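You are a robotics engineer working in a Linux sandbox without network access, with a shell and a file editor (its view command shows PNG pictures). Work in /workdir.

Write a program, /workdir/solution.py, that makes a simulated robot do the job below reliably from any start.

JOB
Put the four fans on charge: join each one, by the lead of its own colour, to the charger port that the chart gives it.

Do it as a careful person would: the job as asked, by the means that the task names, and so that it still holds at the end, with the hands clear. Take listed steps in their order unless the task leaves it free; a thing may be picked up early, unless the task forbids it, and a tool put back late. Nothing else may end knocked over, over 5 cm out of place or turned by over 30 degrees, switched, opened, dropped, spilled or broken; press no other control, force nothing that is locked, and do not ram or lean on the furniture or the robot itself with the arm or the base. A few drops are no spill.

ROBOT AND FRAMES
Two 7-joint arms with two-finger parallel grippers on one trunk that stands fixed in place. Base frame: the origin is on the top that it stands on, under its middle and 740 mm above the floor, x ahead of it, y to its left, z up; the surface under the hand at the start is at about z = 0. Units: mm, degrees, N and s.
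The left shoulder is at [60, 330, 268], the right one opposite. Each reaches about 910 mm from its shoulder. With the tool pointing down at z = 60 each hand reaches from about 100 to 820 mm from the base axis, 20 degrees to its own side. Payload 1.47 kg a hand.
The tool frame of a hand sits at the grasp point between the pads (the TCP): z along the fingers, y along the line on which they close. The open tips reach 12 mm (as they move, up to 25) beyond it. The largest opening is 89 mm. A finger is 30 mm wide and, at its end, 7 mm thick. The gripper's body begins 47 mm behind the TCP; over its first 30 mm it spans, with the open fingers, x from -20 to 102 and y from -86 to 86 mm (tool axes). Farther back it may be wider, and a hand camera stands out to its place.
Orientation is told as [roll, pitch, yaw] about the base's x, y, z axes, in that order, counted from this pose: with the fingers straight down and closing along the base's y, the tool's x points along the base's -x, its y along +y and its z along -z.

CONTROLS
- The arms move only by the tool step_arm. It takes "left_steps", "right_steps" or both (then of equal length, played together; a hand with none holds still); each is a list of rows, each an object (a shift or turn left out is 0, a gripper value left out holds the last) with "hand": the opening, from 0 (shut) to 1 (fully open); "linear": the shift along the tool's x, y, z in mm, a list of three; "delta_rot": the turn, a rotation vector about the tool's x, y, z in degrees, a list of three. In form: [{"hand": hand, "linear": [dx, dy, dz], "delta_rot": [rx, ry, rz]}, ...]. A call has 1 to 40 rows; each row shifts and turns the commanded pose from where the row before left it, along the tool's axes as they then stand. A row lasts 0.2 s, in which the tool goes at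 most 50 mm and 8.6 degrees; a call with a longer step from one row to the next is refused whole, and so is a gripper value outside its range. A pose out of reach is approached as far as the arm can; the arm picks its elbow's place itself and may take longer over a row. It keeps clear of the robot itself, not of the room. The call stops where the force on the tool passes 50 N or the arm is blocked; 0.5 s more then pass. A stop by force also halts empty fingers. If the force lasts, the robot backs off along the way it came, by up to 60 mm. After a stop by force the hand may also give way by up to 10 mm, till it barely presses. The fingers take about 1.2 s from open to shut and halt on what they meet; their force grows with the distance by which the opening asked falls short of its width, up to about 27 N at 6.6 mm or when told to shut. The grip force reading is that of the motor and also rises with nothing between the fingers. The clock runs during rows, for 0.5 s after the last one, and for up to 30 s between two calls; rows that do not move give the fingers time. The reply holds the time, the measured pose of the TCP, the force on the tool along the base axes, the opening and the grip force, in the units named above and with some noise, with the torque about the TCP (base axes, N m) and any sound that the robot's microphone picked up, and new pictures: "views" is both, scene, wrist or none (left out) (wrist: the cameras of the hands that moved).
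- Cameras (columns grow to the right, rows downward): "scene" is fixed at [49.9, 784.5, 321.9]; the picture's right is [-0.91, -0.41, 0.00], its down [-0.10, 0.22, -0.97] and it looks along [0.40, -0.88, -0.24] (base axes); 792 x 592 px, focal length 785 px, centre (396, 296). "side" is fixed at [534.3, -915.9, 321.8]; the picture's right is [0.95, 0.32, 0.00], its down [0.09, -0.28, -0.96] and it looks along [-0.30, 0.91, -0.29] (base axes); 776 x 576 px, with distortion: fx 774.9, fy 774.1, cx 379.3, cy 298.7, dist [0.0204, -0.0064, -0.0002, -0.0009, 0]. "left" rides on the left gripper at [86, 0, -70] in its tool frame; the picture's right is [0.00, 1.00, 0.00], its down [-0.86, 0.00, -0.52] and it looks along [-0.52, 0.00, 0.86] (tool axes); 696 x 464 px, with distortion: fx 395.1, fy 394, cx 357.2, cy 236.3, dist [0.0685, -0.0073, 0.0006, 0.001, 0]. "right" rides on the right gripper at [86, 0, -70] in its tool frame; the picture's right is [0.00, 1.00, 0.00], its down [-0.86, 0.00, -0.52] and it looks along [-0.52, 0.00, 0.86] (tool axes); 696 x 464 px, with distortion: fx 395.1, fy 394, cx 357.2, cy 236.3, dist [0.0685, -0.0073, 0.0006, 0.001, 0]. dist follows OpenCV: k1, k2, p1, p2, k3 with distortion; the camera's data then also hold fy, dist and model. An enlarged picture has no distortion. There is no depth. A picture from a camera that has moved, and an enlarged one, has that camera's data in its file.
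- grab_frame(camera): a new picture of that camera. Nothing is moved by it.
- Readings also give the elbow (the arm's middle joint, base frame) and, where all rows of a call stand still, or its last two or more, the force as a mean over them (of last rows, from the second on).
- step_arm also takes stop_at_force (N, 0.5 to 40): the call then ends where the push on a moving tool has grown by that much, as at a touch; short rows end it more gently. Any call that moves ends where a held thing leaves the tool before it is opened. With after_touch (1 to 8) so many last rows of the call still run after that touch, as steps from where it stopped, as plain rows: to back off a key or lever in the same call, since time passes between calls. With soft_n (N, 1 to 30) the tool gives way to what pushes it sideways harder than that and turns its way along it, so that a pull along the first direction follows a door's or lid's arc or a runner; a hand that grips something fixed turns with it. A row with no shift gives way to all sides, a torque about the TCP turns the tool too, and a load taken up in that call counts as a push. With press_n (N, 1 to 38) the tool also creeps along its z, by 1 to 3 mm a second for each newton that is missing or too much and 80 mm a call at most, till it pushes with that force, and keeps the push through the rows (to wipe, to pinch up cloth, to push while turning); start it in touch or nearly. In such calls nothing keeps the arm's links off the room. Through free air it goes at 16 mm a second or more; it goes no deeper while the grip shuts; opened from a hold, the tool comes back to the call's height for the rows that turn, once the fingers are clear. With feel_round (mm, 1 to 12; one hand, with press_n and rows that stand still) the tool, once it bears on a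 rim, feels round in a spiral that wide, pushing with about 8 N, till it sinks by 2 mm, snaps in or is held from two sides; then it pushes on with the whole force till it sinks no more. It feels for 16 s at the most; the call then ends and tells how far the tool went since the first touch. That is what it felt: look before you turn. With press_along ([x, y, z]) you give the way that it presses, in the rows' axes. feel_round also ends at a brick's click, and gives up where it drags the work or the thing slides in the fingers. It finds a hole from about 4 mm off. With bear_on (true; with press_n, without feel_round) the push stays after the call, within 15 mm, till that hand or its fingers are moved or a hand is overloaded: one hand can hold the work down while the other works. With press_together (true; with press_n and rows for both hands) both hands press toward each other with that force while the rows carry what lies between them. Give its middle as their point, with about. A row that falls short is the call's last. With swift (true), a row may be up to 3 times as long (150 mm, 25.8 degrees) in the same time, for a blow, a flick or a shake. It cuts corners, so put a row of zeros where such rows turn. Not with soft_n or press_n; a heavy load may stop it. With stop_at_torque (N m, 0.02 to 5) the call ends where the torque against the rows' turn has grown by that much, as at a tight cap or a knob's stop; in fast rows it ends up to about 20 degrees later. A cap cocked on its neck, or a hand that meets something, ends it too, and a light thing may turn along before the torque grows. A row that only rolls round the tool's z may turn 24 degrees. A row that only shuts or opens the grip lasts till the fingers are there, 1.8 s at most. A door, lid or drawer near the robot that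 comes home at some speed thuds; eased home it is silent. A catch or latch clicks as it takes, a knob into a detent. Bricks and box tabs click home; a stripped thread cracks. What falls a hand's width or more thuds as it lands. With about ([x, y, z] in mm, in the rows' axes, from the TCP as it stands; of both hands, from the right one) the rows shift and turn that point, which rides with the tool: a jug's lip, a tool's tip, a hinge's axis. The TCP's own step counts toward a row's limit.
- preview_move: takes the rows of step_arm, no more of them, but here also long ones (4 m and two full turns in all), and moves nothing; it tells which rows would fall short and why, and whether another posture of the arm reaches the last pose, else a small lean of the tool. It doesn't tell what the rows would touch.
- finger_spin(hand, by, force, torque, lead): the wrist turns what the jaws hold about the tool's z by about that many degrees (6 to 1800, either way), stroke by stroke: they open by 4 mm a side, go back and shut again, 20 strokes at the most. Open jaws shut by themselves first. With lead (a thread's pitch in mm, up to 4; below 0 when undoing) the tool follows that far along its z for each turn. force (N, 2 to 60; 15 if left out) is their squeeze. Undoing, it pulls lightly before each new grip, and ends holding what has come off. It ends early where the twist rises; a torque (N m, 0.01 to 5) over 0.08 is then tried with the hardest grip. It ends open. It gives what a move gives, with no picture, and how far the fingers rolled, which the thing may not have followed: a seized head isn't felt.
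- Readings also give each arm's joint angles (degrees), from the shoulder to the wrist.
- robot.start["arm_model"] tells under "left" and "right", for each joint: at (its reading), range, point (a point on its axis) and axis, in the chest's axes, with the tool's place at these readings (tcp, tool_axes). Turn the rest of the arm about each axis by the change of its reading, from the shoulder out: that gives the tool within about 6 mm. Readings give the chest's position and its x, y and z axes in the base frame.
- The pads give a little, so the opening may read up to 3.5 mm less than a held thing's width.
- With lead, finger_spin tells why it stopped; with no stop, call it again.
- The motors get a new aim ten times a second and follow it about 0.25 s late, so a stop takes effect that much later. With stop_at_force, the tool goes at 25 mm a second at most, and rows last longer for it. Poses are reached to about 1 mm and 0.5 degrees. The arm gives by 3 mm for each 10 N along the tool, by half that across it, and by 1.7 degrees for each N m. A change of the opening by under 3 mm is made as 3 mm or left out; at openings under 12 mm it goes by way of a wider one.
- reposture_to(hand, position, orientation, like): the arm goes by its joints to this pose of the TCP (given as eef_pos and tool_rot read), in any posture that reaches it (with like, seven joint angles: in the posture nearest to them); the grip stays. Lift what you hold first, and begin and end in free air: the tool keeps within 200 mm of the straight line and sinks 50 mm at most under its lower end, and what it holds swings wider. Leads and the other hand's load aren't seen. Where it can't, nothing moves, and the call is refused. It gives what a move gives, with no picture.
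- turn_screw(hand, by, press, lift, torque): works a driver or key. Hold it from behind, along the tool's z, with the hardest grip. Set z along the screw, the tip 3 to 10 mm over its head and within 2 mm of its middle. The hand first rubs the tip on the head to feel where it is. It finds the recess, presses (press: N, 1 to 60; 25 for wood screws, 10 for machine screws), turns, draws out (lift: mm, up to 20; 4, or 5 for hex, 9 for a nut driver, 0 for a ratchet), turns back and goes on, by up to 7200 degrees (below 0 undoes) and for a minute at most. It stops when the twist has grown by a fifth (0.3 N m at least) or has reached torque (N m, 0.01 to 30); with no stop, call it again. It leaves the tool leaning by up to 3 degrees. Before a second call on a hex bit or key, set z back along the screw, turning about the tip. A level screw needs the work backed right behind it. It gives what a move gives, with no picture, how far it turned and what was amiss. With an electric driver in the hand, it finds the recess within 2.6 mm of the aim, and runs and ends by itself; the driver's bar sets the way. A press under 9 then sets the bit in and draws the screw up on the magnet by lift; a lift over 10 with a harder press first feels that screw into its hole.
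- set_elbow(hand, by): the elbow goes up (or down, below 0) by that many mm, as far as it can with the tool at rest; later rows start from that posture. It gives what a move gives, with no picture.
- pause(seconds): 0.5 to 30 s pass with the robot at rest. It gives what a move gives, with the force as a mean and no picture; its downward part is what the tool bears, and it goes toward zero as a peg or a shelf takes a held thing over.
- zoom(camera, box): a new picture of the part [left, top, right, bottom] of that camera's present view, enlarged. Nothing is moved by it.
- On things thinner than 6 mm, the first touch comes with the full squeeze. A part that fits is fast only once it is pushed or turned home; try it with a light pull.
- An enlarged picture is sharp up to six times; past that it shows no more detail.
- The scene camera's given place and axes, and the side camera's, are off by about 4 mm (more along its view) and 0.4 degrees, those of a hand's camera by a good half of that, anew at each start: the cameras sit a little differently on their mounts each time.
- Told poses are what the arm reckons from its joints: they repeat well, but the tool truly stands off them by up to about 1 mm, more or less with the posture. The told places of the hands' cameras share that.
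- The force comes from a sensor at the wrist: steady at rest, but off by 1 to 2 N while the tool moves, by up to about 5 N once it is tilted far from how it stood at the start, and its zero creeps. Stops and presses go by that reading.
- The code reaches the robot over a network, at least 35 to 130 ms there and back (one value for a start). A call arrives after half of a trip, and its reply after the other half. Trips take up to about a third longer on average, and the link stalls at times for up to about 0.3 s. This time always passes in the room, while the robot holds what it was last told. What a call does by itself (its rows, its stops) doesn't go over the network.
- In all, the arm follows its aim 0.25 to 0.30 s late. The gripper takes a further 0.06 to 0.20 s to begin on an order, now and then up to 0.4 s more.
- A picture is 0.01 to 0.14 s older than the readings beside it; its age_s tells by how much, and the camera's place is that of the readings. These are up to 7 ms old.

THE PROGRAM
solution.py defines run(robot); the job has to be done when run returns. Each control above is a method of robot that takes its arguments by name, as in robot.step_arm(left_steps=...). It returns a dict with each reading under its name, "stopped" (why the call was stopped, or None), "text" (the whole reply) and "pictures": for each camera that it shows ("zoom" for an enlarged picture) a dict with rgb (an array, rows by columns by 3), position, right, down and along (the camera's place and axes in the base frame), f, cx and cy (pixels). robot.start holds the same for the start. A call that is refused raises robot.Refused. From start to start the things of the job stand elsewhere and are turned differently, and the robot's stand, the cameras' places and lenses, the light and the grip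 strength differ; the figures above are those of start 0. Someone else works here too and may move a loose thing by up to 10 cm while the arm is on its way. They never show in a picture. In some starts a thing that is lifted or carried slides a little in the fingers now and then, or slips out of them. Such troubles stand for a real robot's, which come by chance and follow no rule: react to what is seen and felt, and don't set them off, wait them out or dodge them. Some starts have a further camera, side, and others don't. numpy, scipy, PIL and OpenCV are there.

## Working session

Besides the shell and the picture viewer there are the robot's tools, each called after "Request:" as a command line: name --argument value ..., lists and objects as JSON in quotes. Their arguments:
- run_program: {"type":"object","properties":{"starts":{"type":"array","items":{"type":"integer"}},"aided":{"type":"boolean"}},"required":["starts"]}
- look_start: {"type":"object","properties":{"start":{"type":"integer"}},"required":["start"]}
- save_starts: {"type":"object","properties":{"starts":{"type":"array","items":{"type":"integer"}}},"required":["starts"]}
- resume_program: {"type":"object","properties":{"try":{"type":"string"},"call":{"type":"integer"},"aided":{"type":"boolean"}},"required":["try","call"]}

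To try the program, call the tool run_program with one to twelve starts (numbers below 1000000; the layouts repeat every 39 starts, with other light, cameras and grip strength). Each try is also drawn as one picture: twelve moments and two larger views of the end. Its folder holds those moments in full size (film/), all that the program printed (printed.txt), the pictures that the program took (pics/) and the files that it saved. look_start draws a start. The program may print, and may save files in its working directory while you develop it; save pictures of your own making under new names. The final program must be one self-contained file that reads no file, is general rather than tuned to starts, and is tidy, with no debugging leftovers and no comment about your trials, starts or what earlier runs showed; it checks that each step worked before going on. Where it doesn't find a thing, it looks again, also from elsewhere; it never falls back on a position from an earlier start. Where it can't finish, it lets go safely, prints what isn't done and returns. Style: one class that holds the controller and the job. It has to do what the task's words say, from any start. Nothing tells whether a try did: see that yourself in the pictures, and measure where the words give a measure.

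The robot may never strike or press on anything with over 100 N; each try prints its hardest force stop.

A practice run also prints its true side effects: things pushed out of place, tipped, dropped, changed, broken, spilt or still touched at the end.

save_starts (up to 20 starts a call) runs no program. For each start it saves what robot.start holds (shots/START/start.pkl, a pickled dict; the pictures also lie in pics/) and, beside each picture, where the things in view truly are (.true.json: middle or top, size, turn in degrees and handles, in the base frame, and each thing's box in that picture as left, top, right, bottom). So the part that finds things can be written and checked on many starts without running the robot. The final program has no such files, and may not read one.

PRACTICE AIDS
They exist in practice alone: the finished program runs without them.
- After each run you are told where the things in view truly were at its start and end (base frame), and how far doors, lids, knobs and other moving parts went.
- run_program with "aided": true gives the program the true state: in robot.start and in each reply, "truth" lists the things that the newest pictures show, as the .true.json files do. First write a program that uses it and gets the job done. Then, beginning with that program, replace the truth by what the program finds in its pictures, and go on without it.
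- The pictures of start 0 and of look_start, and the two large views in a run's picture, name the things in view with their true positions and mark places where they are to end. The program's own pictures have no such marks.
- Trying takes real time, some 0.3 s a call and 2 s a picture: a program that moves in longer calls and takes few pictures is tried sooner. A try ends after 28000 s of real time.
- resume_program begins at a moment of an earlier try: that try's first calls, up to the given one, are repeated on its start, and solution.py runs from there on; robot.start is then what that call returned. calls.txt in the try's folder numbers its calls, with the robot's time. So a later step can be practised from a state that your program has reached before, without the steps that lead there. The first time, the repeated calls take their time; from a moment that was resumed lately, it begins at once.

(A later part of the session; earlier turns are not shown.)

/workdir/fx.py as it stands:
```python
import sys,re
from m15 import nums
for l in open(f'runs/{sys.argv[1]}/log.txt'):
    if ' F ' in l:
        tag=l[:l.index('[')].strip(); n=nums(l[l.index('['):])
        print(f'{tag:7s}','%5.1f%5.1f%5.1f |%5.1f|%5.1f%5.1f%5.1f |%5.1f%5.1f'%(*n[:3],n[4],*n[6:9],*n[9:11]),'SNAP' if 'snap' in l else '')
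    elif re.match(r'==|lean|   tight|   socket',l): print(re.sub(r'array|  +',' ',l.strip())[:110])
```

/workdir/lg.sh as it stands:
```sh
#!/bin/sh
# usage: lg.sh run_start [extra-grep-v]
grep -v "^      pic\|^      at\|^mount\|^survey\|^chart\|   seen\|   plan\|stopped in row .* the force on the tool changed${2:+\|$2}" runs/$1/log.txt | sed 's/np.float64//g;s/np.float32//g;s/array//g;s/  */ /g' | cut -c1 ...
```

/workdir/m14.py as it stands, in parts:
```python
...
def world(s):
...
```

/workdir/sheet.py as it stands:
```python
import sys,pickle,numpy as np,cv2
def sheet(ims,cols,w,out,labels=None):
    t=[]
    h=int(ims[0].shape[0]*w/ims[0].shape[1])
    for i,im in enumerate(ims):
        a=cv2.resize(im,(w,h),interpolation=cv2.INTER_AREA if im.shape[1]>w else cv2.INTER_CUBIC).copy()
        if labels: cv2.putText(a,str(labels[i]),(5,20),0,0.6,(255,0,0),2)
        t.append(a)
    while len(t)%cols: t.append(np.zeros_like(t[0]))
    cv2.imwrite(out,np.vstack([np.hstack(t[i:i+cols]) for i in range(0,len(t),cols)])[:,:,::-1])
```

```bash
cd /workdir && ./lg.sh 014_start6 | head -90
```

```text
== ('yellow', 'large') 24 41.4 9.56
 close large True [ 177.07 -236.59 4.5 ] 161.79 [(1.0), (1.0)]
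 touch [ 0.43 0.09 -0.83] [-1.7 0.4 1.2]
 shut [0.43 0.19 1.27] [-1.8 0.4 0.8] 16.8
 loose [-0.08 -0.09 -1.15] [ 0.04 -1.39 -0.36] 0.78 16.8
 tight [-0.45 -0.09 -0.04] 0.66 (([-14.81, 0.17, -0.37]), 90)
 slot (([272.03, -38.05, 30. ]), (-0.0), (0.8), (1.0))
 slot (([271.62, -38.38, 30. ]), (0.2), (0.3), (0.62))
 slot (([271.88, -38.25, 30.2 ]), (0.0), (0.82), (1.0))
 socket [272.06 -38.18 30.21]
 loose [-0.83 1.43 -0.35] [-0.31 0.03 -0.46] 0.79 17.2
 tight [-0.9 1.45 -0.02] 0.75 (([-13.89, -1.24, -0.91]), 1)
 over [-0.75 -0.39 13.2 ] [-0.6 0.1 -0.4]
 pushed 20 False [ 1.05 0.11 -0. ] [ 0.5 -1.2 0.3] True
== ('teal', 'large') 61 101.0 16.96
 close large True [239.86 341.5 4.47] 175.75 [(1.0), (1.0)]
 touch [ 0.15 -0.21 -0.83] [ 0.5 0. -0.6]
 shut [-0.15 -0.11 0.47] [-0.1 -0.1 -1.2] 16.8
 loose [ 0.54 -0.77 0.34] [ 0.06 -14.79 -0.08] 0.95 16.8
 tight [-0.05 -0.75 -0.04] 0.65 (([-15.4 , 1.02, -0.66]), 90)
 slot (([272.51, 137.78, 30. ]), (-0.3), (0.82), (1.0))
 slot (([272.01, 137.97, 30. ]), (-0.4), (0.74), (1.0))
 socket [272.89 137.87 30.47]
 loose [-0.76 -1.07 0.41] [ 0.1 -1.43 0.43] 0.7 17.2
 tight [-0.71 -1.09 -0. ] 0.66 (([-14.77, 1.59, -0.09]), 0)
 over [ 0.04 0.1 12.72] [ 0.3 0.6 -0.9]
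 pushed 20 False [ 1.24 0.1 -0.58] [-0.7 0.7 1.4] True
== ('pink', 'large') 96 156.0 22.49
 close large True [164.51 477.73 4.55] -147.58 [(1.0), (1.0)]
 touch [-0.16 0.27 -0.93] [-0.1 0. -0.4]
 shut [-0.26 0.17 0.67] [-0.1 -0.1 -0.1] 17.2
 loose [ 0.13 -0.57 -1.42] [-0.02 -1.44 0.05] 0.7 17.2
 tight [-0.35 -0.57 -0.03] 0.66 (([-15.39, 0.6 , -0.66]), 90)
 slot (([272.53, 101.94, 30. ]), (-0.2), (0.57), (0.8))
 slot (([272.54, 101.98, 30. ]), (-0.4), (0.52), (0.8))
 slot (([272.69, 101.95, 30. ]), (-0.3), (0.56), (0.79))
 socket [272.58 101.96 30. ]
 loose [-0.31 -1.08 0.94] [ -0.08 -10.45 0.3 ] 0.82 17.2
 tight [-0.55 -1.09 -0.01] 0.72 (([-15.05, 1.76, -0.35]), 0)
 over [ 0.58 0.46 13.33] [ 0.1 0.6 -0.5]
 pushed 20 False [ 3.18 -4.04 8.03] [ 0.2 0.1 -0.1] False
 slot (([272.21, 102.67, 30. ]), (-0.3), (0.63), (0.71))
 slot (([272.78, 102.02, 30. ]), (-0.6), (0.53), (0.75))
 slot (([272.01, 101.93, 29.67]), (-0.5), (0.56), (0.7))
 socket [271.79 102.21 29.5 ]
 loose [-0.14 -0.19 1.14] [ -0.01 -11.31 -0.6 ] 0.78 17.2
 tight [-0.36 -0.16 -0.01] 0.67 (([-14.49, 1.68, -0.23]), 1)
 over [ 0.36 -0.07 12.69] [ 0.3 0.3 -0.5]
 pushed 26 False [ 1.56 -0.17 -0.51] [1.3 0.1 1.2] True
== ('blue', 'large') 152 237.1 30.6
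 close large True [ 169.05 -345.54 4.5 ] -121.81 [(1.0), (1.0)]
 touch [0.75 0. 8.17] [-0.6 0.6 0.9]
 shut [-0.35 -0.5 9.47] [-1.1 0.3 -0.7] 24.8
 awkward the fingers did not close on it
 close large True [ 169.48 -345.44 4.5 ] -121.77 [(1.0), (1.0)]
 touch [-0.46 0.06 7.67] [-0.8 -0.1 0.9]
 shut [-0.56 -0.04 8.87] [-1.2 -0.1 -0.3] 24.8
 pieces 2883 [ 166.51 -346.3 4.48] [(([ 204., -324., 73.]), 95, -114)]
 touch [ 0.79 0.15 -4.57] [-1. 0.1 -0.5]
 shut [ 0.69 -0.05 -3.77] [-1.1 -0.2 -0.4] 0.0
SETBACK ('blue', 'large') the fingers did not close on it
== ('blue', 'large') 207 317.7 41.95
 close large True [ 169.33 -345.34 4.53] -121.77 [(1.0), (0.68), (1.0)]
 touch [0.75 0.24 8.01] [-1. 0.7 0.7]
 shut [ 0.15 -1.16 9.01] [-1.5 0.1 -0.6] 24.8
 awkward the fingers did not close on it
 close large True [ 169.39 -345.11 4.52] -121.72 [(1.0), (0.72), (1.0)]
 touch [ 0.15 -0.08 7.87] [-0.8 0.3 0.5]
 shut [-0.15 -0.28 9.07] [-1.4 0. -0.7] 24.8
 pieces 2897 [ 168.59 -346.72 4.5 ] []
SETBACK ('blue', 'large') the fingers did not close on it
== ('blue', 'large') 248 375.9 52.15
 close large True [ 169.43 -345.18 4.54] -121.71 [(1.0), (0.66), (1.0)]
 touch [-0.21 0.35 8.01] [-1.2 0.7 0.9]
 shut [-0.41 -0.65 9.31] [-1.6 0.2 -0.5] 24.8
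 awkward the fingers did not close on it
 close large True [ 169.27 -344.98 4.54] -121.7 [(1.0), (0.65), (1.0)]
 touch [ 0.37 -0.02 7.87] [-1.1 0.3 0.4]
 shut [ 0.17 -0.02 8.67] [-1.2 0.2 -0.8] 24.8
 pieces 2885 [ 167.7 -346.55 4.51] []
SETBACK ('blue', 'large') the fingers did not close on it
== ('blue', 'large') 288 433.9 61.19
 close large True [ 169.35 -345.3 4.53] -121.69 [(1.0), (0.66), (1.0)]
 touch [0.01 0.53 7.87] [-1.2 -0.1 0. ]
 shut [0.01 0.63 8.67] [-1.4 -0.1 -0.7] 24.8
 awkward the fingers did not close on it
 close large True [ 169.36 -345.14 4.53] -121.73 [(1.0), (0.68), (1.0)]
 touch [-0.63 0.16 7.87] [-1.5 0.4 0.5]
 shut [0.07 0.06 9.37] [-1.5 -0.4 -0.8] 24.8
 pieces 2896 [ 167.94 -346.45 4.51] []
```

```bash
cd /workdir && python fx.py 015_start0 | head -150
```

```text
== ('pink', 'small') 21
tight [-0.09 -0.48 -0.02] 0.72 ( ([-16.11, 0.44, -0.09]), 90)
socket [431.06 108.93 42.16]
tight [-0.01 0.14 -0.03] 0.74 ( ([-17. , 0.13, -0.4 ]), 1)
lean -1.0 left [105. -26. -69. 153. -91. 40. -71.]
off 0    -0.0  0.1  7.6 | -0.2|  0.0  0.0  0.0 |  0.0  0.0 
          0.2  0.1  6.8 | -0.2|  0.2 -0.1  0.7 |  0.1 -0.3 
          0.4 -0.1  6.1 | -0.3| -0.3  0.1  2.2 |  0.1 -0.4 
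          0.4 -0.2  5.7 | -0.3| -0.4  0.5  2.9 |  0.3 -0.5 
          0.3 -0.8  4.9 | -0.4| -1.7  1.3  6.0 |  0.7 -1.0 
out      -0.0  0.1  8.5 | -0.2|  0.2  0.0 -0.1 | -0.1  0.2 
off 1     1.9 -0.4  7.3 | -0.1|  0.0  0.0  0.0 |  0.0  0.0 
          2.2 -0.3  6.3 | -0.1| -0.3  0.0  0.2 | -0.1  0.0 
          1.9 -0.4  5.7 | -0.2| -0.9  0.0  2.3 |  0.0 -0.8 
          1.9 -0.6  5.7 | -0.3| -1.8  0.9  5.2 |  0.7 -0.7 
out       1.3 -0.3  7.8 | -0.1| -0.1  0.0 -0.1 |  0.1  0.0 
off -1   -1.0 -0.0  8.0 |  0.4|  0.0  0.0  0.0 |  0.0  0.0 
         -1.0 -0.0  8.0 |  0.4|  0.0  0.2  0.1 | -0.2  0.0 
         -0.9 -0.0  6.9 |  0.4|  0.0  0.1 -0.1 | -0.1  0.0 
         -0.8 -0.4  6.2 |  0.3| -1.6  1.5  4.8 |  0.5 -0.3 
out      -0.9 -0.5  9.3 |  0.4|  0.2  0.1  0.1 | -0.2  0.4 
off 2     1.7 -0.1  7.6 | -0.1|  0.0  0.0  0.0 |  0.0  0.0 
          1.8 -0.2  6.8 | -0.1| -0.7 -0.1  0.5 |  0.0 -0.4 
          1.7 -0.2  6.2 | -0.1| -0.9  0.1  2.3 |  0.2 -0.4 
          1.7 -0.4  5.6 | -0.2| -1.0  0.9  3.1 |  0.1 -0.7 
out       1.6 -0.4  8.6 | -0.1| -0.1  0.0 -0.3 |  0.1 -0.3 
off -2   -1.7  0.6  7.8 |  0.4|  0.0  0.0  0.0 |  0.0  0.0 
         -1.8  0.8  6.5 |  0.4|  0.0  0.1  0.1 | -0.1  0.1 
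         -1.7  0.6  6.2 |  0.3| -1.0  0.8  2.9 |  0.1 -0.1 
         -1.5  0.1  6.1 |  0.2| -2.6  2.3  8.2 |  1.2 -0.4 
out      -1.6  0.5  9.0 |  0.4|  0.0 -0.2  0.2 |  0.1  0.1 
tight [ 0.69 0.4 -0.02] 0.45 ( ([-16.64, -0.14, -0.65]), 3)
push     -0.3 -0.2  6.3 | -0.0|  0.0  0.1  0.1 | -0.2  0.1 
push     -0.3 -0.4  5.8 | -0.1| -0.8  1.1  2.6 |  0.2 -0.1 
push     -0.1 -0.4  5.7 | -0.3| -1.5  1.6  7.2 |  0.7 -0.6 
push     -0.0 -0.5  5.7 | -0.3| -1.3  1.4  7.1 |  0.6 -0.6 
push      0.3 -0.7  5.6 | -0.5| -0.5  0.9  9.0 |  0.5 -1.6 
push      0.4 -0.8  5.5 | -0.7| -2.7  2.4 13.9 |  0.9 -2.2 
push      1.1 -1.1  5.4 | -0.8| -2.3  2.1 16.0 |  0.4 -2.6 
push      1.7 -1.3  5.0 | -1.1| -1.9  4.1 19.5 |  0.7 -3.3 
push      2.1 -1.2  4.8 | -1.3| -1.3  2.3 21.3 |  0.5 -3.8 
push      2.7 -1.3  4.5 | -1.4| -0.6  3.0 24.2 |  0.5 -4.3 
tight [0.5 0.16 0.01] 0.56 ( ([-17.2 , -0.66, 0.13]), 8)
back      1.8 -0.0  2.1 | -0.9|  4.5 -1.2  7.5 | -0.8 -2.9 
back      0.9  0.5  2.2 | -0.7|  3.8 -1.6  5.2 | -0.6 -2.3 
back      0.6  0.7  2.3 | -0.6|  5.1 -2.8  1.0 | -1.1 -1.7 
back      0.2  1.2  3.0 | -0.6|  5.6 -2.6 -0.3 | -1.3 -1.6 
== ('blue', 'large') 100
tight [-0.21 0.02 -0.04] 0.59 ( ([-13.88, -0.5 , -0.21]), 90)
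socket [271.73 -66.95 31.11]
tight [-0.78 0.51 -0.04] 0.68 ( ([-13.16, -0.65, 0.08]), 1)
lean 1.0 right [ 67. 12. -32. 127. 26. 75. 20.]
off 0    -0.5  0.6 10.1 | -0.1|  0.0  0.0  0.0 |  0.0  0.0 
         -0.6  0.6  9.1 | -0.1|  0.2 -0.2  0.2 |  0.3 -0.3 
         -0.5  0.5  8.4 | -0.1|  0.1 -0.2  1.3 |  0.2  0.0 
         -0.4  0.5  8.0 | -0.2| -0.2 -0.2  2.9 | -0.1  0.6 
         -0.2  0.5  7.9 | -0.4| -0.9 -1.0  6.4 | -0.2  1.4 
out      -0.5  0.5 11.0 | -0.1| -0.3  0.0 -0.2 | -0.1 -0.1 
off 1     0.8  0.1 10.0 |  0.1|  0.0  0.0  0.0 |  0.0  0.0 
          0.9 -0.0  9.0 |  0.1| -0.3  0.1  0.5 |  0.0  0.1 
          0.9 -0.0  8.1 |  0.1| -0.3  0.1  1.9 | -0.3  0.3 
          1.0 -0.0  7.7 |  0.0| -0.5  0.2  2.7 | -0.4  0.7 
          1.2  0.2  7.0 | -0.1| -0.8  0.0  4.1 | -0.5  1.2 
out       0.9  0.2 10.9 |  0.1| -0.3  0.0  0.0 |  0.0 -0.3 
off -1   -1.4  0.3 10.1 | -0.1|  0.0  0.0  0.0 |  0.0  0.0 
         -1.4  0.4  9.1 | -0.1| -0.1 -0.2  0.0 |  0.2 -0.2 
         -1.0  0.5  8.3 |  0.0|  0.9  0.1  0.9 |  0.3 -0.1 
         -1.0  0.5  8.3 |  0.0|  1.8  0.6  2.6 |  0.4  0.1 
         -0.9  0.4  8.2 | -0.1|  1.5  0.1  5.0 |  0.0  0.6 
out      -2.1  0.8 10.6 | -0.1|  0.1  0.1  0.1 | -0.1  0.1 
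off 2     1.8  0.5 10.3 |  0.1|  0.0  0.0  0.0 |  0.0  0.0 
          1.9  0.7  9.3 |  0.1| -0.1  0.1  0.1 | -0.1 -0.1 
          1.9  0.5  8.6 |  0.1| -0.2  0.2  1.2 | -0.1  0.3 
          2.0  0.5  8.1 |  0.0| -0.1  0.1  2.4 | -0.4  0.9 
          2.1  0.7  7.1 | -0.1| -0.7 -0.3  4.4 | -0.3  1.1 
out       2.0  0.5 11.3 |  0.1|  0.2  0.1  0.1 | -0.2  0.2 
off -2   -2.6  0.3 10.7 |  0.0|  0.0  0.0  0.0 |  0.0  0.0 
         -2.7  0.6  9.8 |  0.0| -0.2 -0.1 -0.5 |  0.1  0.2 
         -2.6  0.2  8.7 | -0.1| -0.1  0.0 -0.1 | -0.2  0.1 
         -2.4  0.2  8.6 | -0.2| -0.6 -0.5  2.5 | -0.4  1.2 
         -2.3  0.2  8.5 | -0.4| -1.2 -1.1  5.6 | -0.5  1.7 
out      -2.2  0.4 11.6 |  0.0| -0.4  0.2 -0.3 | -0.4 -0.3 
tight [-0.18 0.17 -0.06] 0.68 ( ([-13.14, -0.56, -0.51]), 2)
push      0.0 -0.4  8.9 |  0.0|  0.1  0.0  0.1 |  0.1  0.0 
push      0.3 -0.4  8.2 |  0.0|  0.3 -0.3  1.0 |  0.4 -0.1 
push      0.7 -0.3  7.9 |  0.0|  0.7  0.1  2.5 |  0.2  0.1 
push      0.6 -0.1  6.9 | -0.2|  0.1 -0.3  4.0 |  0.2  0.6 
push      0.5 -0.1  6.6 | -0.1|  0.9  0.0  4.8 |  0.2  0.4 
push      0.8 -0.3  6.2 | -0.4| -0.5 -1.4  8.2 |  0.0  1.9 
push      0.7 -0.4  6.1 | -0.3|  0.1 -1.1  8.4 |  0.3  1.4 
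push      0.7 -0.5  5.4 | -0.3|  0.4 -1.2  8.6 |  0.2  1.7 
push      0.8 -0.6  5.0 | -0.4| -0.5  0.2  9.7 |  0.8  2.2 
push      0.8 -0.3  3.9 | -0.5| -0.3 -1.5 12.2 |  0.0  2.7 
push      0.9 -0.4  3.7 | -0.6| -1.0 -0.3 13.4 |  0.5  3.5 
push      0.8 -0.8  0.7 | -0.3| -0.1  0.7  7.6 |  0.4  1.9 SNAP
tight [ 0.21 -0.01 -0.05] 0.72 ( ([-14.12, -0.68, -0.37]), 0)
back      0.6 -0.8  0.8 | -0.2|  1.0 -0.2  5.7 |  0.2  1.0 
back      0.5 -0.8  0.8 |  0.0|  1.3  0.3  2.9 |  0.3  0.2 
back      0.4 -0.8  0.9 |  0.2|  2.2  0.8 -0.2 |  1.0 -0.8 
```

```bash
cd /workdir && python fx.py 015_start3 | head -150
```

```text
== ('blue', 'small') 18
tight [ 0.87 -0.41 -0.01] 0.7 ( ([-15.83, 0.5 , -0.79]), 90)
socket [ 431.27 -108.64 41.73]
tight [ 0.64 0.28 -0.02] 0.5 ( ([-17. , 0.11, -0.09]), 1)
lean -1.0 right [108. -29. -72. 151. -83. 43. -79.]
off 0     0.3 -0.0  7.7 |  0.0|  0.0  0.0  0.0 |  0.0  0.0 
          0.1  0.1  6.8 |  0.0| -0.8  0.1  1.3 | -0.1  0.1 
          0.0  0.5  5.9 | -0.1| -1.4 -0.3  2.5 | -0.3  0.3 
         -0.1  0.8  5.5 | -0.4| -2.8 -1.5  6.3 | -0.4 -0.1 
out       0.0  0.5  8.0 | -0.2| -0.7 -0.2 -1.0 |  0.3  0.5 
off 1     0.6 -0.7  8.0 |  0.3|  0.0  0.0  0.0 |  0.0  0.0 
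          0.6 -0.5  7.5 |  0.2|  0.0  0.7  1.2 |  0.0 -0.4 
          0.7 -0.3  6.9 |  0.2| -0.2 -0.2  2.8 | -0.1 -0.5 
          0.7  0.2  6.1 |  0.1| -0.9 -0.4  4.7 | -0.6 -0.8 
out       0.8 -0.1  8.9 |  0.3|  0.5  0.3 -0.5 |  0.1  0.2 
off -1   -1.0  0.3  8.1 |  0.0|  0.0  0.0  0.0 |  0.0  0.0 
         -0.8  0.5  7.4 |  0.0| -0.7  0.0  1.1 |  0.0  0.2 
         -0.7  0.7  6.8 |  0.0| -1.1 -0.6  2.3 | -0.2 -0.2 
         -0.8  1.3  6.1 | -0.1| -1.5 -1.0  3.8 | -0.4 -0.5 
out      -1.2  0.1  8.8 |  0.1| -0.5  0.1 -0.3 | -0.4  0.9 
off 2     2.0 -0.5  7.7 | -0.4|  0.0  0.0  0.0 |  0.0  0.0 
          2.0 -0.5  6.3 | -0.4|  0.0  0.1  0.0 | -0.2  0.1 
          2.0 -0.3  6.3 | -0.5| -1.2 -0.9  3.0 | -0.6 -0.6 
          2.1 -0.0  6.2 | -0.6| -2.2 -1.7  6.6 | -1.2 -0.5 
out       1.7 -0.2  8.4 | -0.4|  0.0 -0.2 -0.2 |  0.0 -0.2 
off -2   -2.8 -0.1  7.8 |  0.1|  0.0  0.0  0.0 |  0.0  0.0 
         -2.8  0.1  6.9 |  0.1|  0.1 -0.1  0.0 |  0.1 -0.1 
         -2.8  0.3  6.7 |  0.0| -0.9 -0.8  3.1 | -0.2 -0.1 
out      -2.8  0.2  8.5 |  0.1|  0.2  0.2 -0.1 | -0.2  0.1 
tight [ 5.57 0.21 -0. ] 0.31 ( ([-21.42, 0.42, -0.51]), 1)
push      0.2 -0.5  7.1 |  0.0| -0.2  0.2  2.1 |  0.1 -0.2 
push      0.2 -0.5  6.4 | -0.1| -0.2 -0.1  3.0 | -0.3 -0.2 
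push      0.0 -0.2  5.9 | -0.1| -0.6 -0.9  4.6 | -0.5 -0.6 
push      0.1  0.1  5.6 | -0.2| -1.1 -1.5  5.9 | -0.7 -0.8 
push      0.0  0.1  5.1 | -0.3| -1.6 -1.0  8.4 | -0.1 -1.3 
push     -0.1  0.5  4.2 | -0.3| -1.9 -0.7  9.2 | -0.3 -1.5 
push     -0.2  0.5  4.0 | -0.6| -0.3 -0.3 10.2 |  0.3 -2.3 
push      0.1  0.4  3.5 | -0.5| -2.0 -0.1 12.3 | -0.4 -1.9 
push      0.0  0.5  3.2 | -0.7| -0.9 -1.4 13.4 | -0.3 -2.2 
push     -0.2  0.4  0.4 | -0.5|  1.3  0.9  7.3 |  0.0 -1.8 SNAP
tight [ 0.64 0.21 -0.02] 0.52 ( ([-16.35, 0.72, -0.7 ]), 1)
back     -0.4  0.1  0.4 | -0.4|  2.3  2.0  3.8 |  0.4 -1.4 
back     -1.2 -0.3  0.4 | -0.2|  1.9  1.9  1.7 |  1.0 -1.4 
back     -1.3 -0.5  0.5 |  0.0|  2.1  2.7 -0.4 |  0.8 -0.4 
== ('pink', 'large') 97
tight [-0.4 -0.11 -0.02] 0.72 ( ([-15.92, 1.14, -0.32]), 90)
socket [271.83 104.31 30.62]
tight [-0.94 0.36 -0.04] 0.7 ( ([-14.62, -0.7 , -0.2 ]), 1)
lean 1.0 left [ 60. 8. -29. 131. 22. 74. 18.]
off 0    -0.0  0.4 10.7 | -0.1|  0.0  0.0  0.0 |  0.0  0.0 
          0.1  0.1  9.6 | -0.1| -0.1  0.2  0.1 | -0.3 -0.2 
          0.2  0.1  8.8 | -0.1|  0.8  0.0  0.7 | -0.3 -0.1 
          0.2 -0.1  8.3 | -0.2|  0.2  0.1  1.9 | -0.2  0.3 
          0.4 -0.0  7.2 | -0.3| -0.1  0.5  4.3 |  0.0  1.2 
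out       0.4 -0.1 11.2 | -0.1| -0.2  0.2  0.1 | -0.3 -0.3 
off 1     0.8  0.1  9.3 |  0.1|  0.0  0.0  0.0 |  0.0  0.0 
          0.4  0.3  8.6 |  0.1| -2.3  0.1  0.9 |  0.3  1.2 
          0.8  0.1  8.0 | -0.0| -2.9  0.3  2.4 |  0.3  1.6 
          0.7  0.1  7.7 |  0.1| -1.9  0.2  2.9 |  0.2  1.1 
          1.1 -0.2  6.5 | -0.1| -2.8  0.5  4.4 |  0.3  2.2 
out       1.0 -0.0 10.2 |  0.4|  0.1  0.0 -0.2 |  0.0  0.2 
off -1   -1.1  0.2 10.4 |  0.4|  0.0  0.0  0.0 |  0.0  0.0 
         -1.3  0.2  9.3 |  0.4|  0.1 -0.2 -0.1 |  0.2  0.2 
         -0.9 -0.0  8.4 |  0.4|  0.3 -0.4  0.1 |  0.2  0.0 
         -0.8 -0.1  8.2 |  0.3|  0.0 -0.3  2.3 |  0.1  0.7 
         -1.0  0.1  7.5 |  0.3|  0.6 -0.4  3.8 |  0.3  0.9 
out      -1.4 -0.0 10.9 |  0.3|  0.1 -0.1  0.0 |  0.1  0.1 
off 2     2.4  0.2 10.8 |  0.2|  0.0  0.0  0.0 |  0.0  0.0 
          2.2  0.2  9.7 |  0.2|  0.2  0.2  0.0 | -0.3  0.3 
          2.4  0.2  9.1 |  0.2|  0.3  0.2  1.2 | -0.2  0.2 
          2.5  0.2  9.1 |  0.1|  0.0  0.5  3.5 | -0.2  0.9 
out       2.4  0.4 10.9 |  0.2|  0.4  0.2 -0.1 | -0.2  0.5 
off -2   -1.9  0.8 10.3 |  0.2|  0.0  0.0  0.0 |  0.0  0.0 
         -2.0  0.7  9.1 |  0.2| -0.4  0.3  0.4 |  0.1  0.6 
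         -1.9  0.4  8.6 |  0.1| -0.4 -0.3  1.8 |  0.0  0.8 
         -1.9  0.4  8.2 |  0.1| -0.5 -0.1  2.6 |  0.3  0.9 
         -1.7  0.5  7.0 | -0.0| -0.7  0.2  4.4 |  0.3  1.3 
out      -1.8  0.3 11.3 |  0.2|  0.1  0.0  0.0 |  0.1  0.2 
tight [ 0.81 0.09 -0.03] 0.72 ( ([-14.91, -0.64, 0.98]), 4)
push      0.4 -0.1  9.2 |  0.4| -0.1  0.2  0.3 | -0.2 -0.4 
push      0.6 -0.1  9.1 |  0.3| -0.5  0.4  3.1 | -0.2  0.2 
push      0.7 -0.1  8.9 |  0.1| -0.9  1.0  6.0 | -0.1  1.4 
push      0.7 -0.1  8.9 |  0.1| -0.2  1.0  8.5 | -0.1  1.6 
push      0.8 -0.1  8.9 | -0.0| -0.5  1.4 11.2 | -0.1  2.4 
push      0.9 -0.1  8.8 | -0.1| -1.1  1.9 14.3 |  0.2  3.1 
push      1.0 -0.2  8.8 | -0.3| -2.3  0.5 16.8 |  0.2  4.1 
push      1.0 -0.3  8.8 | -0.3| -1.1  2.2 19.6 |  0.5  4.4 
push      1.5 -0.2  8.4 | -0.3| -1.3  0.7 21.1 |  0.4  4.3 
push      1.6 -0.0  8.7 | -0.3| -1.3  0.9 20.8 |  0.3  4.6 
push      2.0 -0.1  8.0 | -0.2| -0.4  0.4 22.3 |  0.3  4.5 
tight [-1.3 -0.06 -0.05] 0.73 ( ([-13.85, -1.24, 0.39]), 2)
back      2.0 -0.2  8.0 | -0.2| -0.2  2.2 21.7 |  0.4  4.2 
back      1.9 -0.1  8.0 | -0.1| -0.2 -0.2 18.4 |  0.0  3.5 
back      1.8 -0.1  8.1 |  0.1|  1.0  1.3 15.8 |  0.0  2.7 
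back      1.6 -0.0  8.1 |  0.2|  0.9 -1.1 12.6 | -0.4  2.0 
back      1.5 -0.1  8.2 |  0.4|  1.8  0.3 10.1 | -0.1  1.2 
back      1.3  0.1  8.0 |  0.5|  1.6 -2.0  7.0 | -0.5  0.4 
back     -0.2  0.6  7.0 |  0.6|  2.7 -0.1  2.3 | -0.1 -0.5 
back     -0.2  0.8  7.2 |  0.6|  2.6 -0.3  0.9 | -0.4 -0.9 
```

```bash
cd /workdir && f(){ sed -E 's/np.float64//g;s/np.float32//g;s/array//g;s/  +/ /g' runs/$1/log.txt | grep -v "^ pic\|^ at\|^mount\|^survey\|^chart\|force on the tool changed" | awk -v k="$2" -v n=$3 '/^==/{on=index($0,k)>0} on{if(c++<n)print substr($0,1,170)}'; }; echo 8; f 014_start8 "'blue', 'small'" 22; echo; f 014_start8 "'pink', 'small'" 42; echo 21; f 014_start21 "'pink', 'small'" 14
```

```text
8
== ('blue', 'small') 169 250.9 40.03
 seen blue small True [ 327.57 -289.28 4.51] -83.01 [0.84 0.41]
 awkward no hand can take it where it lies
 pieces 1377 [ 327.57 -289.28 4.51] []
SETBACK ('blue', 'small') no hand can take it where it lies
== ('blue', 'small') 184 267.4 43.23
 seen blue small True [ 327.72 -291.99 4.5 ] -83.75 [1. 0.6]
 awkward no hand can take it where it lies
 pieces 1374 [ 327.72 -291.99 4.5 ] []
SETBACK ('blue', 'small') no hand can take it where it lies
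== ('blue', 'small') 198 282.4 47.78
 seen blue small True [ 327.79 -292.27 4.5 ] -83.89 [1. 0.48]
 awkward no hand can take it where it lies
 pieces 1360 [ 327.79 -292.27 4.5 ] []
SETBACK ('blue', 'small') no hand can take it where it lies
== ('blue', 'small') 211 297.6 52.58
 seen blue small True [ 327.9 -292.14 4.5 ] -83.36 [1. 0.69]
 awkward no hand can take it where it lies
 pieces 1374 [ 327.9 -292.14 4.5 ] []
SETBACK ('blue', 'small') no hand can take it where it lies
== ('blue', 'small') 1280 1789.9 271.81
 seen blue small True [ 323.98 -287.3 4.49] -87.39 [1. 0.64]

== ('pink', 'small') 224 312.2 57.11
 seen pink small True [149.8 305.15 4.52] 96.33 [0.7 0.59]
 seen pink small True [149.2 304.51 4.51] 96.69 [1. 0.55]
 awkward no hand can take it where it lies
 pieces 963 [149.2 304.51 4.51] [(([151., 279., 3.]), 27, 106), (([156., 266., 10.]), 42, 89), (([156., 251., 6.]), 51, 95), (([158., 237., 8.]), 67, 99), (([160., 224., 
 plan left 20.0 1.04 [124. 26. -54. 141. 0. 91. 158.] False
 touch [-0.15 -0.52 -3.97] [-0.7 0.4 1.7]
 shut [-0.25 -0.62 -2.47] [-0.7 0.7 0.5] 1.6
SETBACK ('pink', 'small') no hand can take it where it lies
 NO SPOT
== ('pink', 'small') 258 370.5 65.22
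 seen pink small True [151.84 306.37 4.52] 62.29 [0.64 0.6 ]
 seen pink small True [150.97 306.18 4.5 ] 62.76 [1. 0.6]
 awkward no hand can take it where it lies
 pieces 1591 [150.97 306.18 4.5 ] [(([135., 270., 13.]), 43, 61), (([130., 258., 5.]), 53, 85), (([129., 244., 4.]), 68, 87), (([129., 228., 6.]), 82, 89), (([129., 214.,
 plan left 35.0 1.13 [ -2. -38. 86. 155. 14. 84. 142.] False
 touch [-0.08 -0.52 -3.56] [-0.5 0.6 1.1]
 shut [-0.08 -0.22 -1.96] [-0.7 0.8 0.4] 1.9
SETBACK ('pink', 'small') no hand can take it where it lies
 plan left 30.0 1.57 [144. 18. -74. 149. -7. 81. 156.] [ 48. 24. -30. 95. 20. 94. 12.]
 refused left [-29. -48. 101. 139. 17. 86. 133.]
 lay [185. 259. 4.5] 90.0
== ('pink', 'small') 294 424.0 72.76
 seen pink small False [213.05 237.63 6.51] 29.31 [0.54 1. ]
 plan right 35.0 2.67 [110. 24. -22. 123. -85. 38. 136.] [ 80. 10. -39. 123. 57. 38. 91.]
 close small False [213.63 237.42 6.52] 29.73 [(1.0), (1.0)]
 touch [ 0.43 -0.46 -1.13] [-0.5 -0.3 1.3]
 shut [ 0.73 -0.36 1.17] [-0.5 -0.2 1.5] 9.2
 loose [ 2.61 -0.83 -5.17] [ 0.12 -3.3 -0.22] 0.8 9.2
 tight [ 0.54 -0.76 -0.02] 0.59 (([-16.51, 1.51, 0.12]), 90)
 refused right [ 96. 8. -25. 120. -30. 41. 117.]
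 astray 109.59
 refused right [ 94. 6. -27. 119. -20. 41. 114.]
 astray 136.82
 refused right [ 93. 7. -23. 120. -28. 41. 117.]
 astray 124.28
SETBACK ('pink', 'small') its socket could not be reached
 plan left 30.0 2.62 [ 155. -77. -87. 157. -68. 138. -163.] [ 80. 16. -39. 109. -13. 78. -46.]
 refused right [ 74. 13. 9. 125. -97. 41. 128.]
 astray 42.48
 refused right [ 73. 12. 10. 125. -100. 39. 127.]
 astray 21.21
21
== ('pink', 'small') 394 592.3 81.65
 seen pink small True [ 53.08 418.37 4.5 ] 141.18 [1. 0.55]
 awkward no hand can take it where it lies
 pieces 1174 [ 53.08 418.37 4.5 ] [(([ 81., 396., 9.]), 36, 138), (([ 92., 386., 7.]), 48, 140), (([102., 377., 7.]), 62, 136), (([111., 366., 5.]), 76, 125), (([120., 35
SETBACK ('pink', 'small') no hand can take it where it lies
== ('pink', 'small') 408 609.5 85.59
 seen pink small True [ 53.23 418.28 4.5 ] 141.05 [1. 0.54]
 awkward no hand can take it where it lies
 pieces 1189 [ 53.23 418.28 4.5 ] [(([ 83., 393., 8.]), 42, 141), (([ 94., 384., 6.]), 55, 139), (([104., 375., 5.]), 70, 129), (([113., 363., 4.]), 82, 125), (([121., 35
SETBACK ('pink', 'small') no hand can take it where it lies
== ('pink', 'small') 420 621.9 89.28
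 seen pink small True [ 53.01 418.15 4.5 ] 140.75 [1. 0.54]
 awkward no hand can take it where it lies
 pieces 1174 [ 53.01 418.15 4.5 ] [(([ 84., 393., 9.]), 40, 139), (([ 94., 384., 7.]), 54, 138), (([105., 374., 7.]), 67, 134), (([114., 362., 5.]), 82, 121), (([121., 35
```

```bash
cd /workdir && f(){ sed -E 's/np.float64//g;s/np.float32//g;s/array//g;s/  +/ /g' runs/$1/log.txt | grep -v "^ pic\|^ at\|^mount\|^survey\|^chart\|force on the tool changed" | awk -v k="$2" -v n=$3 '/^==/{on=index($0,k)>0} on{if(c++<n)print substr($0,1,170)}'; }; echo 16; f 014_start16 "'blue', 'small'" 32; echo; f 014_start16 "'yellow', 'large'" 50
```

```text
16
== ('blue', 'small') 522 784.4 109.94
 seen blue small True [ 199.49 -372.78 4.51] -80.73 [0.86 0.39]
 awkward no hand can take it where it lies
 plan right 35.0 1.04 [ 25. -66. -92. 157. -27. 84. -113.] False
 close small True [ 199.52 -373.19 4.52] -81.57 [(0.98), (0.98)]
 touch [-0.15 -0.2 1.77] [-0.5 0.3 1.8]
 shut [-0.35 -0.2 2.47] [ 0. 0.4 -0.2] 13.2
SETBACK ('blue', 'small') no hand can take it where it lies
 NO SPOT
== ('blue', 'small') 546 823.8 113.79
 seen blue small True [ 198.43 -372.74 4.52] -80.77 [0.91 0.57]
 awkward no hand can take it where it lies
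 plan right 35.0 1.03 [ 25. -64. -91. 158. -26. 83. -115.] False
 close small True [ 198.69 -373.23 4.53] -80.05 [(0.96), (0.96)]
 touch [-0. -0.16 1.17] [0.1 0. 1.9]
 shut [-0.2 0.04 2.37] [ 0.3 0.3 -0.4] 13.2
SETBACK ('blue', 'small') no hand can take it where it lies
 NO SPOT
== ('blue', 'small') 570 857.3 117.1
 seen blue small True [ 197.43 -372.12 4.52] -80.17 [0.89 0.57]
 awkward no hand can take it where it lies
 plan right 35.0 1.04 [ 43. 55. -94. 153. 47. 112. 156.] False
 close small True [ 197.66 -372.49 4.51] -79.57 [(0.98), (0.99)]
 touch [ 0.63 -0.3 1.47] [0.1 0.6 1.9]
 shut [ 0.33 -0.2 2.37] [ 0.1 0.4 -0.5] 12.8
SETBACK ('blue', 'small') no hand can take it where it lies
 NO SPOT
== ('blue', 'small') 594 894.7 120.45
 seen blue small True [ 196.9 -371.98 4.52] -80.79 [0.95 0.58]
 awkward no hand can take it where it lies
 plan right 35.0 1.05 [ 43. 57. -94. 153. 48. 113. 155.] False
 close small True [ 197.54 -371.93 4.53] -80.11 [(0.98), (0.98)]

== ('yellow', 'large') 29 45.8 10.94
 awkward it was not found
 pieces 1517 [ 120.04 -140.03 30. ] [(([ 72., -180., 5.]), 29, -21), (([ 128., -201., 4.]), 32, 168), (([ 145., -203., 4.]), 47, 176), (([ 160., -205., 4.]), 62, 162), ((
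 plan left 60.0 1.31 [ 77. 38. -11. 86. 30. 80. -142.] False
 touch [-0.96 0.05 -3.53] [-0.2 0.6 2.2]
 shut [-0.96 0.15 -3.63] [ 0.2 -0.2 -0.3] 2.4
SETBACK ('yellow', 'large') it was not found
 plan right 35.0 1.47 [106. 24. -93. 153. 0. 79. 150.] [121. -90. -69. 153. -36. 95. 100.]
 lay [ 172.88 -392. 4.5 ] -150.0
== ('yellow', 'large') 92 140.1 28.23
 seen yellow large False [ 147.94 -280.32 8.5 ] 126.75 [0.17 0.43 0.56]
 seen yellow small True [ 67.87 -258.7 4.48] 168.36 [0.53 0.8 0.56]
 seen yellow large False [ 164.34 -298.77 8.5 ] -54.28 [0.31 0.42 0.69]
 seen yellow small True [ 69.05 -260.91 4.48] 171.97 [0.53 0.97 0.56]
 seen yellow large True [ 62.22 -241.5 4.48] 178.95 [0.97 0.54 0.57]
 awkward no hand can take it where it lies
 pieces 3290 [ 62.22 -241.5 4.48] [(([ 84., -265., 3.]), 34, 161), (([ 99., -266., 4.]), 48, -178), (([ 113., -267., 5.]), 60, 169), (([ 128., -271., 4.]), 75, 166), (([ 
 plan right 35.0 1.03 [ 73. 82. -97. 156. 46. 131. 137.] False
 plan right 20.0 1.04 [ 65. -24. -101. 156. 4. 85. -153.] False
 touch [-0.23 -0.11 -5.42] [ 0.1 -0.1 -0.4]
 shut [ 0.07 -0.21 -4.12] [ 0. 0. -0.3] 0.0
SETBACK ('yellow', 'large') no hand can take it where it lies
== ('yellow', 'large') 134 199.9 41.94
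 seen yellow large False [ 162.23 -298.48 8.51] -59.39 [0.25 0.27 0.69]
 seen yellow small True [ 68.98 -260.73 4.49] 172.11 [0.56 0.99 0.51]
 seen yellow large True [ 62.1 -241.39 4.49] 178.91 [0.97 0.59 0.46]
 awkward no hand can take it where it lies
 pieces 3282 [ 62.1 -241.39 4.49] [(([ 85., -266., 3.]), 32, 168), (([ 99., -267., 4.]), 47, -179), (([ 114., -268., 4.]), 60, 174), (([ 128., -272., 4.]), 75, 159), (([ 
 plan right 20.0 1.04 [ 65. -21. -102. 156. 7. 85. -156.] False
 touch [ 0.42 -0.6 -4.66] [ 0. 0.1 -0.3]
 shut [ 0.32 -0.3 -3.36] [ 0. 0.2 -0.2] 0.0
SETBACK ('yellow', 'large') no hand can take it where it lies
== ('yellow', 'large') 161 233.3 47.63
 seen yellow large False [ 164.03 -301.03 8.51] -58.25 [0.34 0.29 0.71]
 seen yellow small True [ 69.16 -260.9 4.49] 172.2 [0.57 1. 0.49]
 seen yellow large True [ 62.26 -241.51 4.49] 178.79 [0.98 0.56 0.45]
 awkward no hand can take it where it lies
 pieces 3298 [ 62.26 -241.51 4.49] [(([ 87., -265., 3.]), 35, 172), (([ 102., -267., 4.]), 51, 179), (([ 118., -269., 4.]), 65, 168), (([ 131., -273., 4.]), 79, 160), (([
SETBACK ('yellow', 'large') no hand can take it where it lies
== ('yellow', 'large') 1152 1699.1 224.52
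 seen yellow large True [ 52.33 -242.36 4.5 ] 173.25 [0.89 0.56 0.48]
 awkward no hand can take it where it lies
 pieces 1744 [ 52.33 -242.36 4.5 ] [(([ 94., -247., 4.]), 35, -180), (([ 107., -245., 10.]), 48, -167), (([ 121., -240., 10.]), 62, -151), (([ 133., -232., 10.]), 77, -14
 plan right 35.0 0.91 [ 132. -31. -90. 149. -15. 89. -152.] False
 touch [ 0.05 -0.04 -4.58] [-0.9 0.1 -0.6]
 shut [-0.05 -0.24 -2.88] [-1. 0. -0.6] 2.0
SETBACK ('yellow', 'large') no hand can take it where it lies
 plan right 45.0 1.65 [ 71. -49. -96. 138. -17. 75. -121.] [ 72. -24. -34. 151. 17. 83. 37.]
 lay [ 318. -337.88 4.5 ] 120.0
== ('yellow', 'large') 1186 1747.5 231.12
```

```bash
cd /workdir && cat t3.py | head -60; cat m14.py | head -60; ls shots/0 shots/0/pics; ls runs/014_start8 runs/014_start8/film | head -40
```

```text
from m14 import *
S.log=lambda *a:None
def world2(s):
    j,P,x0,yc=world(s)
    return j,{k:S.lying_plug(*k,True,p.place-p.axes[:,0]*14,S.heading_of(p.axes[:,0])) for k,p in P.items()},x0,yc
if __name__=='__main__':
  for s in (0,2,21):
    j,P,x0,yc=world2(s); j.other_leads=np.array([[400.,0,0]])
    for key in [('teal','large'),('yellow','large'),('pink','large'),('blue','large'),('pink','small'),('blue','small'),('teal','small'),('yellow','small')]:
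        if key in P:
            t=time.time(); pl=next(j.pick_plans(P[key],j.sockets[key]),None); o=f'{s} {key} {P[key].place[:2].round()} {pl and (pl[0],round(np.degrees(pl[1].tilt)))} {time.time()-t:.1f}'
            if not pl:
                t=time.time(); pl=next(j.pick_plans(P[key],None),None); o+=f' carry {pl and (pl[0],round(np.degrees(pl[1].tilt)))} {time.time()-t:.1f}'
                if pl:
                    j.held=S.changed(P[key],key=key,hand=pl[0],**vars(S.inverted(pl[1]))); j.state=dict(j.state); j.state[pl[0]+'_eef_pos']=list(P[key].place+[0,0,80])
                    for sp in S.islice(j.free_spots(),4): o+=f'\n      {sp.place.round()} {np.degrees(S.heading_of(sp.axes[:,0])):.0f} {any(j.pick_plans(sp,j.sockets[key]))} {time.time()-t:.1f}'
                    j.held=None
            print(o,flush=True)
        j.seated.add(key)
from dv import *
import time,os
def world(s):
    j=S.FanCharging(Fake(s)); T=truth(s)
    k,f=[(k,T[f'{c} hand fan']['centre']) for k,c in enumerate(S.COLOURS) if f'{c} hand fan' in T][0]; x0,yc=f[0]-10,f[1]-159+106*k
    R=S.Record
    fans={c:R(kind='small',colour=c,place=np.array([x0,yc+159-106*k,42.2]),axes=np.eye(3)) for k,c in enumerate(S.COLOURS)}
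    ports=[R(kind='large',place=np.array([x0-160,yc+90-36*k,30.]),axes=np.eye(3)) for k in range(6)]
    for c,n in zip(S.COLOURS,(2,1,6,4)): j.sockets[c,'small']=fans[c]; j.sockets[c,'large']=S.changed(ports[n-1],colour=c)
    j.furniture=S.furniture_solids(fans.values(),ports,R(foot=np.array([x0+131,yc,0.]),heading=0.))
    P={}
    for c in S.COLOURS:
        for kind in S.PLUGS:
            t=T.get(f'{kind} {c} plug')
            if t:
                ax=S.upright(np.radians(t['yaw']-90)); P[c,kind]=R(kind=kind,colour=c,flat=True,axes=ax,place=np.array(t['centre'][:2]+[4.5])+ax[:,0]*15)
    return j,P,x0,yc
if __name__=='__main__':
  S.log=lambda *a:None
  for s in range(29):
    j,P,x0,yc=world(s); o=''; t=time.time()
    for key in [('teal','large'),('yellow','large'),('pink','large'),('blue','large'),('pink','small'),('blue','small'),('teal','small'),('yellow','small')]:
        if key in P:
            pl=next(j.pick_plans(P[key],j.sockets[key]),None)
            if pl:
                ways=''
                for w in (1,-1):
                    g=S.raised(S.compose(S.seated_in(j.sockets[key],w),S.grip_at(pl[1])),95); q,c=j.postures(pl[0],g,17,95,True); ways+=f'{c.min():.1f}/' if len(q) else '-/'
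                o+=f' {pl[0][0]}{np.degrees(pl[1]):.0f} {ways}'
            else: o+=f' NONE{key}{P[key].place[:2].round()}'
        j.seated.add(key)
    print(s,x0,yc,o,round(time.time()-t),flush=True)
shots/0:
pics
start.pkl

shots/0/pics:
000_left.json
000_left.png
000_left.true.json
000_right.json
000_right.png
000_right.true.json
000_scene.json
000_scene.png
000_scene.true.json
000_side.json
000_side.png
000_side.true.json
runs/014_start8:
calls.txt
film
film.png
log.txt
pics
printed.txt
solution.py

runs/014_start8/film:
00_0s.png
01_54s.png
02_101s.png
03_182s.png
04_282s.png
05_438s.png
06_653s.png
07_808s.png
08_993s.png
09_1290s.png
10_1586s.png
11_1951s.png
```

```bash
cd /workdir && cat dv.py fake.py | head -70; cat > p1.py <<'E'
from m14 import *
import cv2
S.log=lambda *a:None
W=420;H=260
ims=[]
def px(p): return (int(W/2-p[1]*0.33),int(H-30-p[0]*0.33))
col={'pink':(200,100,255),'teal':(180,180,0),'yellow':(0,190,230),'blue':(255,60,0)}
for s in range(29):
    j,P,x0,yc=world(s)
    im=np.full((H,W,3),255,np.uint8)
    for y in (330,-330): cv2.circle(im,px((60,y)),int(63*.33),(120,120,120),1); cv2.circle(im,px((60,y)),int(84*.33),(200,200,200),1)
    cv2.circle(im,px((0,0)),int(55*.33),(120,120,120),1)
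    cv2.rectangle(im,px((x0-97,yc+220)),px((x0+115,yc-220)),(120,120,120),1)
    cv2.rectangle(im,px((x0-206,yc+120)),px((x0-134,yc-120)),(120,120,120),1)
    for (c,k),p in P.items():
        cv2.arrowedLine(im,px(p.place-p.axes[:,0]*45),px(p.place+p.axes[:,0]*9),col[c],3 if k=='large' else 1,tipLength=.3)
    cv2.putText(im,f'{s} n={len(P)}',(3,14),0,.5,(0,0,0)); cv2.rectangle(im,(0,0),(W-1,H-1),(0,0,0))
    ims.append(im)
ims.append(ims[0]*0+255)
cv2.imwrite('v/o.png',np.vstack([np.hstack(ims[i:i+5]) for i in range(0,30,5)]))
E
python p1.py
```

```text
import glob,json,cv2,numpy as np,pickle
import solution as S
from fake import truth
from sheet import sheet
def pic(f):
    p=json.load(open(f[:-4]+'.json')); p['rgb']=cv2.imread(f)[:,:,::-1].copy(); return S.as_view(p)
def files(run,pat=''): return [f for f in sorted(glob.glob(f'runs/{run}/pics/*.png')) if pat in f.split('/')[-1]]
def save(im,f='v/o.png'): cv2.imwrite(f,im[:,:,::-1])
np.set_printoptions(precision=2,suppress=True,linewidth=170)
from fake import Fake
def calibrated(run,s):
    """list of (file, hand, view) with white balance and finger calibration"""
    j=S.FanCharging(Fake(s)); out=[]; M={}
    for h in S.HANDS:
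        ims=[j.lens[h].rgb]+[pic(f).rgb for f in files(run,h)[1:2]]
        a=np.radians(31.146); nom=S.changed(j.lens[h],rgb=np.max(ims,0),place=np.array([86.,0,-70]),axes=S.frame([0,1,0],[-np.sin(a),0,np.cos(a)]))
        L=S.fitted_lens(nom); M[h]=((L.place-nom.place)@nom.axes,nom.axes.T@L.axes,S.white_balance(ims))
    h='left'
    for f in files(run):
        n=f.split('/')[-1]
        if n.startswith('000'): continue
        if 'left' in n: h='left'
        if 'right' in n: h='right'
        v=pic(f); sh,R,g=M[h]
        out.append((n[:-4],h,S.changed(v,rgb=v.rgb*g,place=v.place+v.axes@sh,axes=v.axes@R)))
    return out
import pickle,json,glob,numpy as np
from scipy.spatial.transform import Rotation
import solution as S
def truth(i):
    T={}
    for f in glob.glob(f'shots/{i}/pics/*.true.json'):
        for t in json.load(open(f))['things']: T[t['name']]=t
    return T
class Fake:
    class Refused(Exception): pass
    def __init__(s,i):
        s.start=pickle.load(open(f'shots/{i}/start.pkl','rb')); s.start['truth']=list(truth(i).values()); s.st=dict(s.start)
    def reposture_to(s,hand,position,orientation,like):
        s.st=dict(s.st); s.st[hand+'_eef_pos']=position; s.st[hand+'_tool_rot']=orientation; s.st[hand+'_joint angles']=like; return s.st
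    def pause(s,**k): return s.st
    def grab_frame(s,camera): return s.start
    def zoom(s,camera,box): return {'pictures':{'zoom':s.start['pictures'][camera]}}
```

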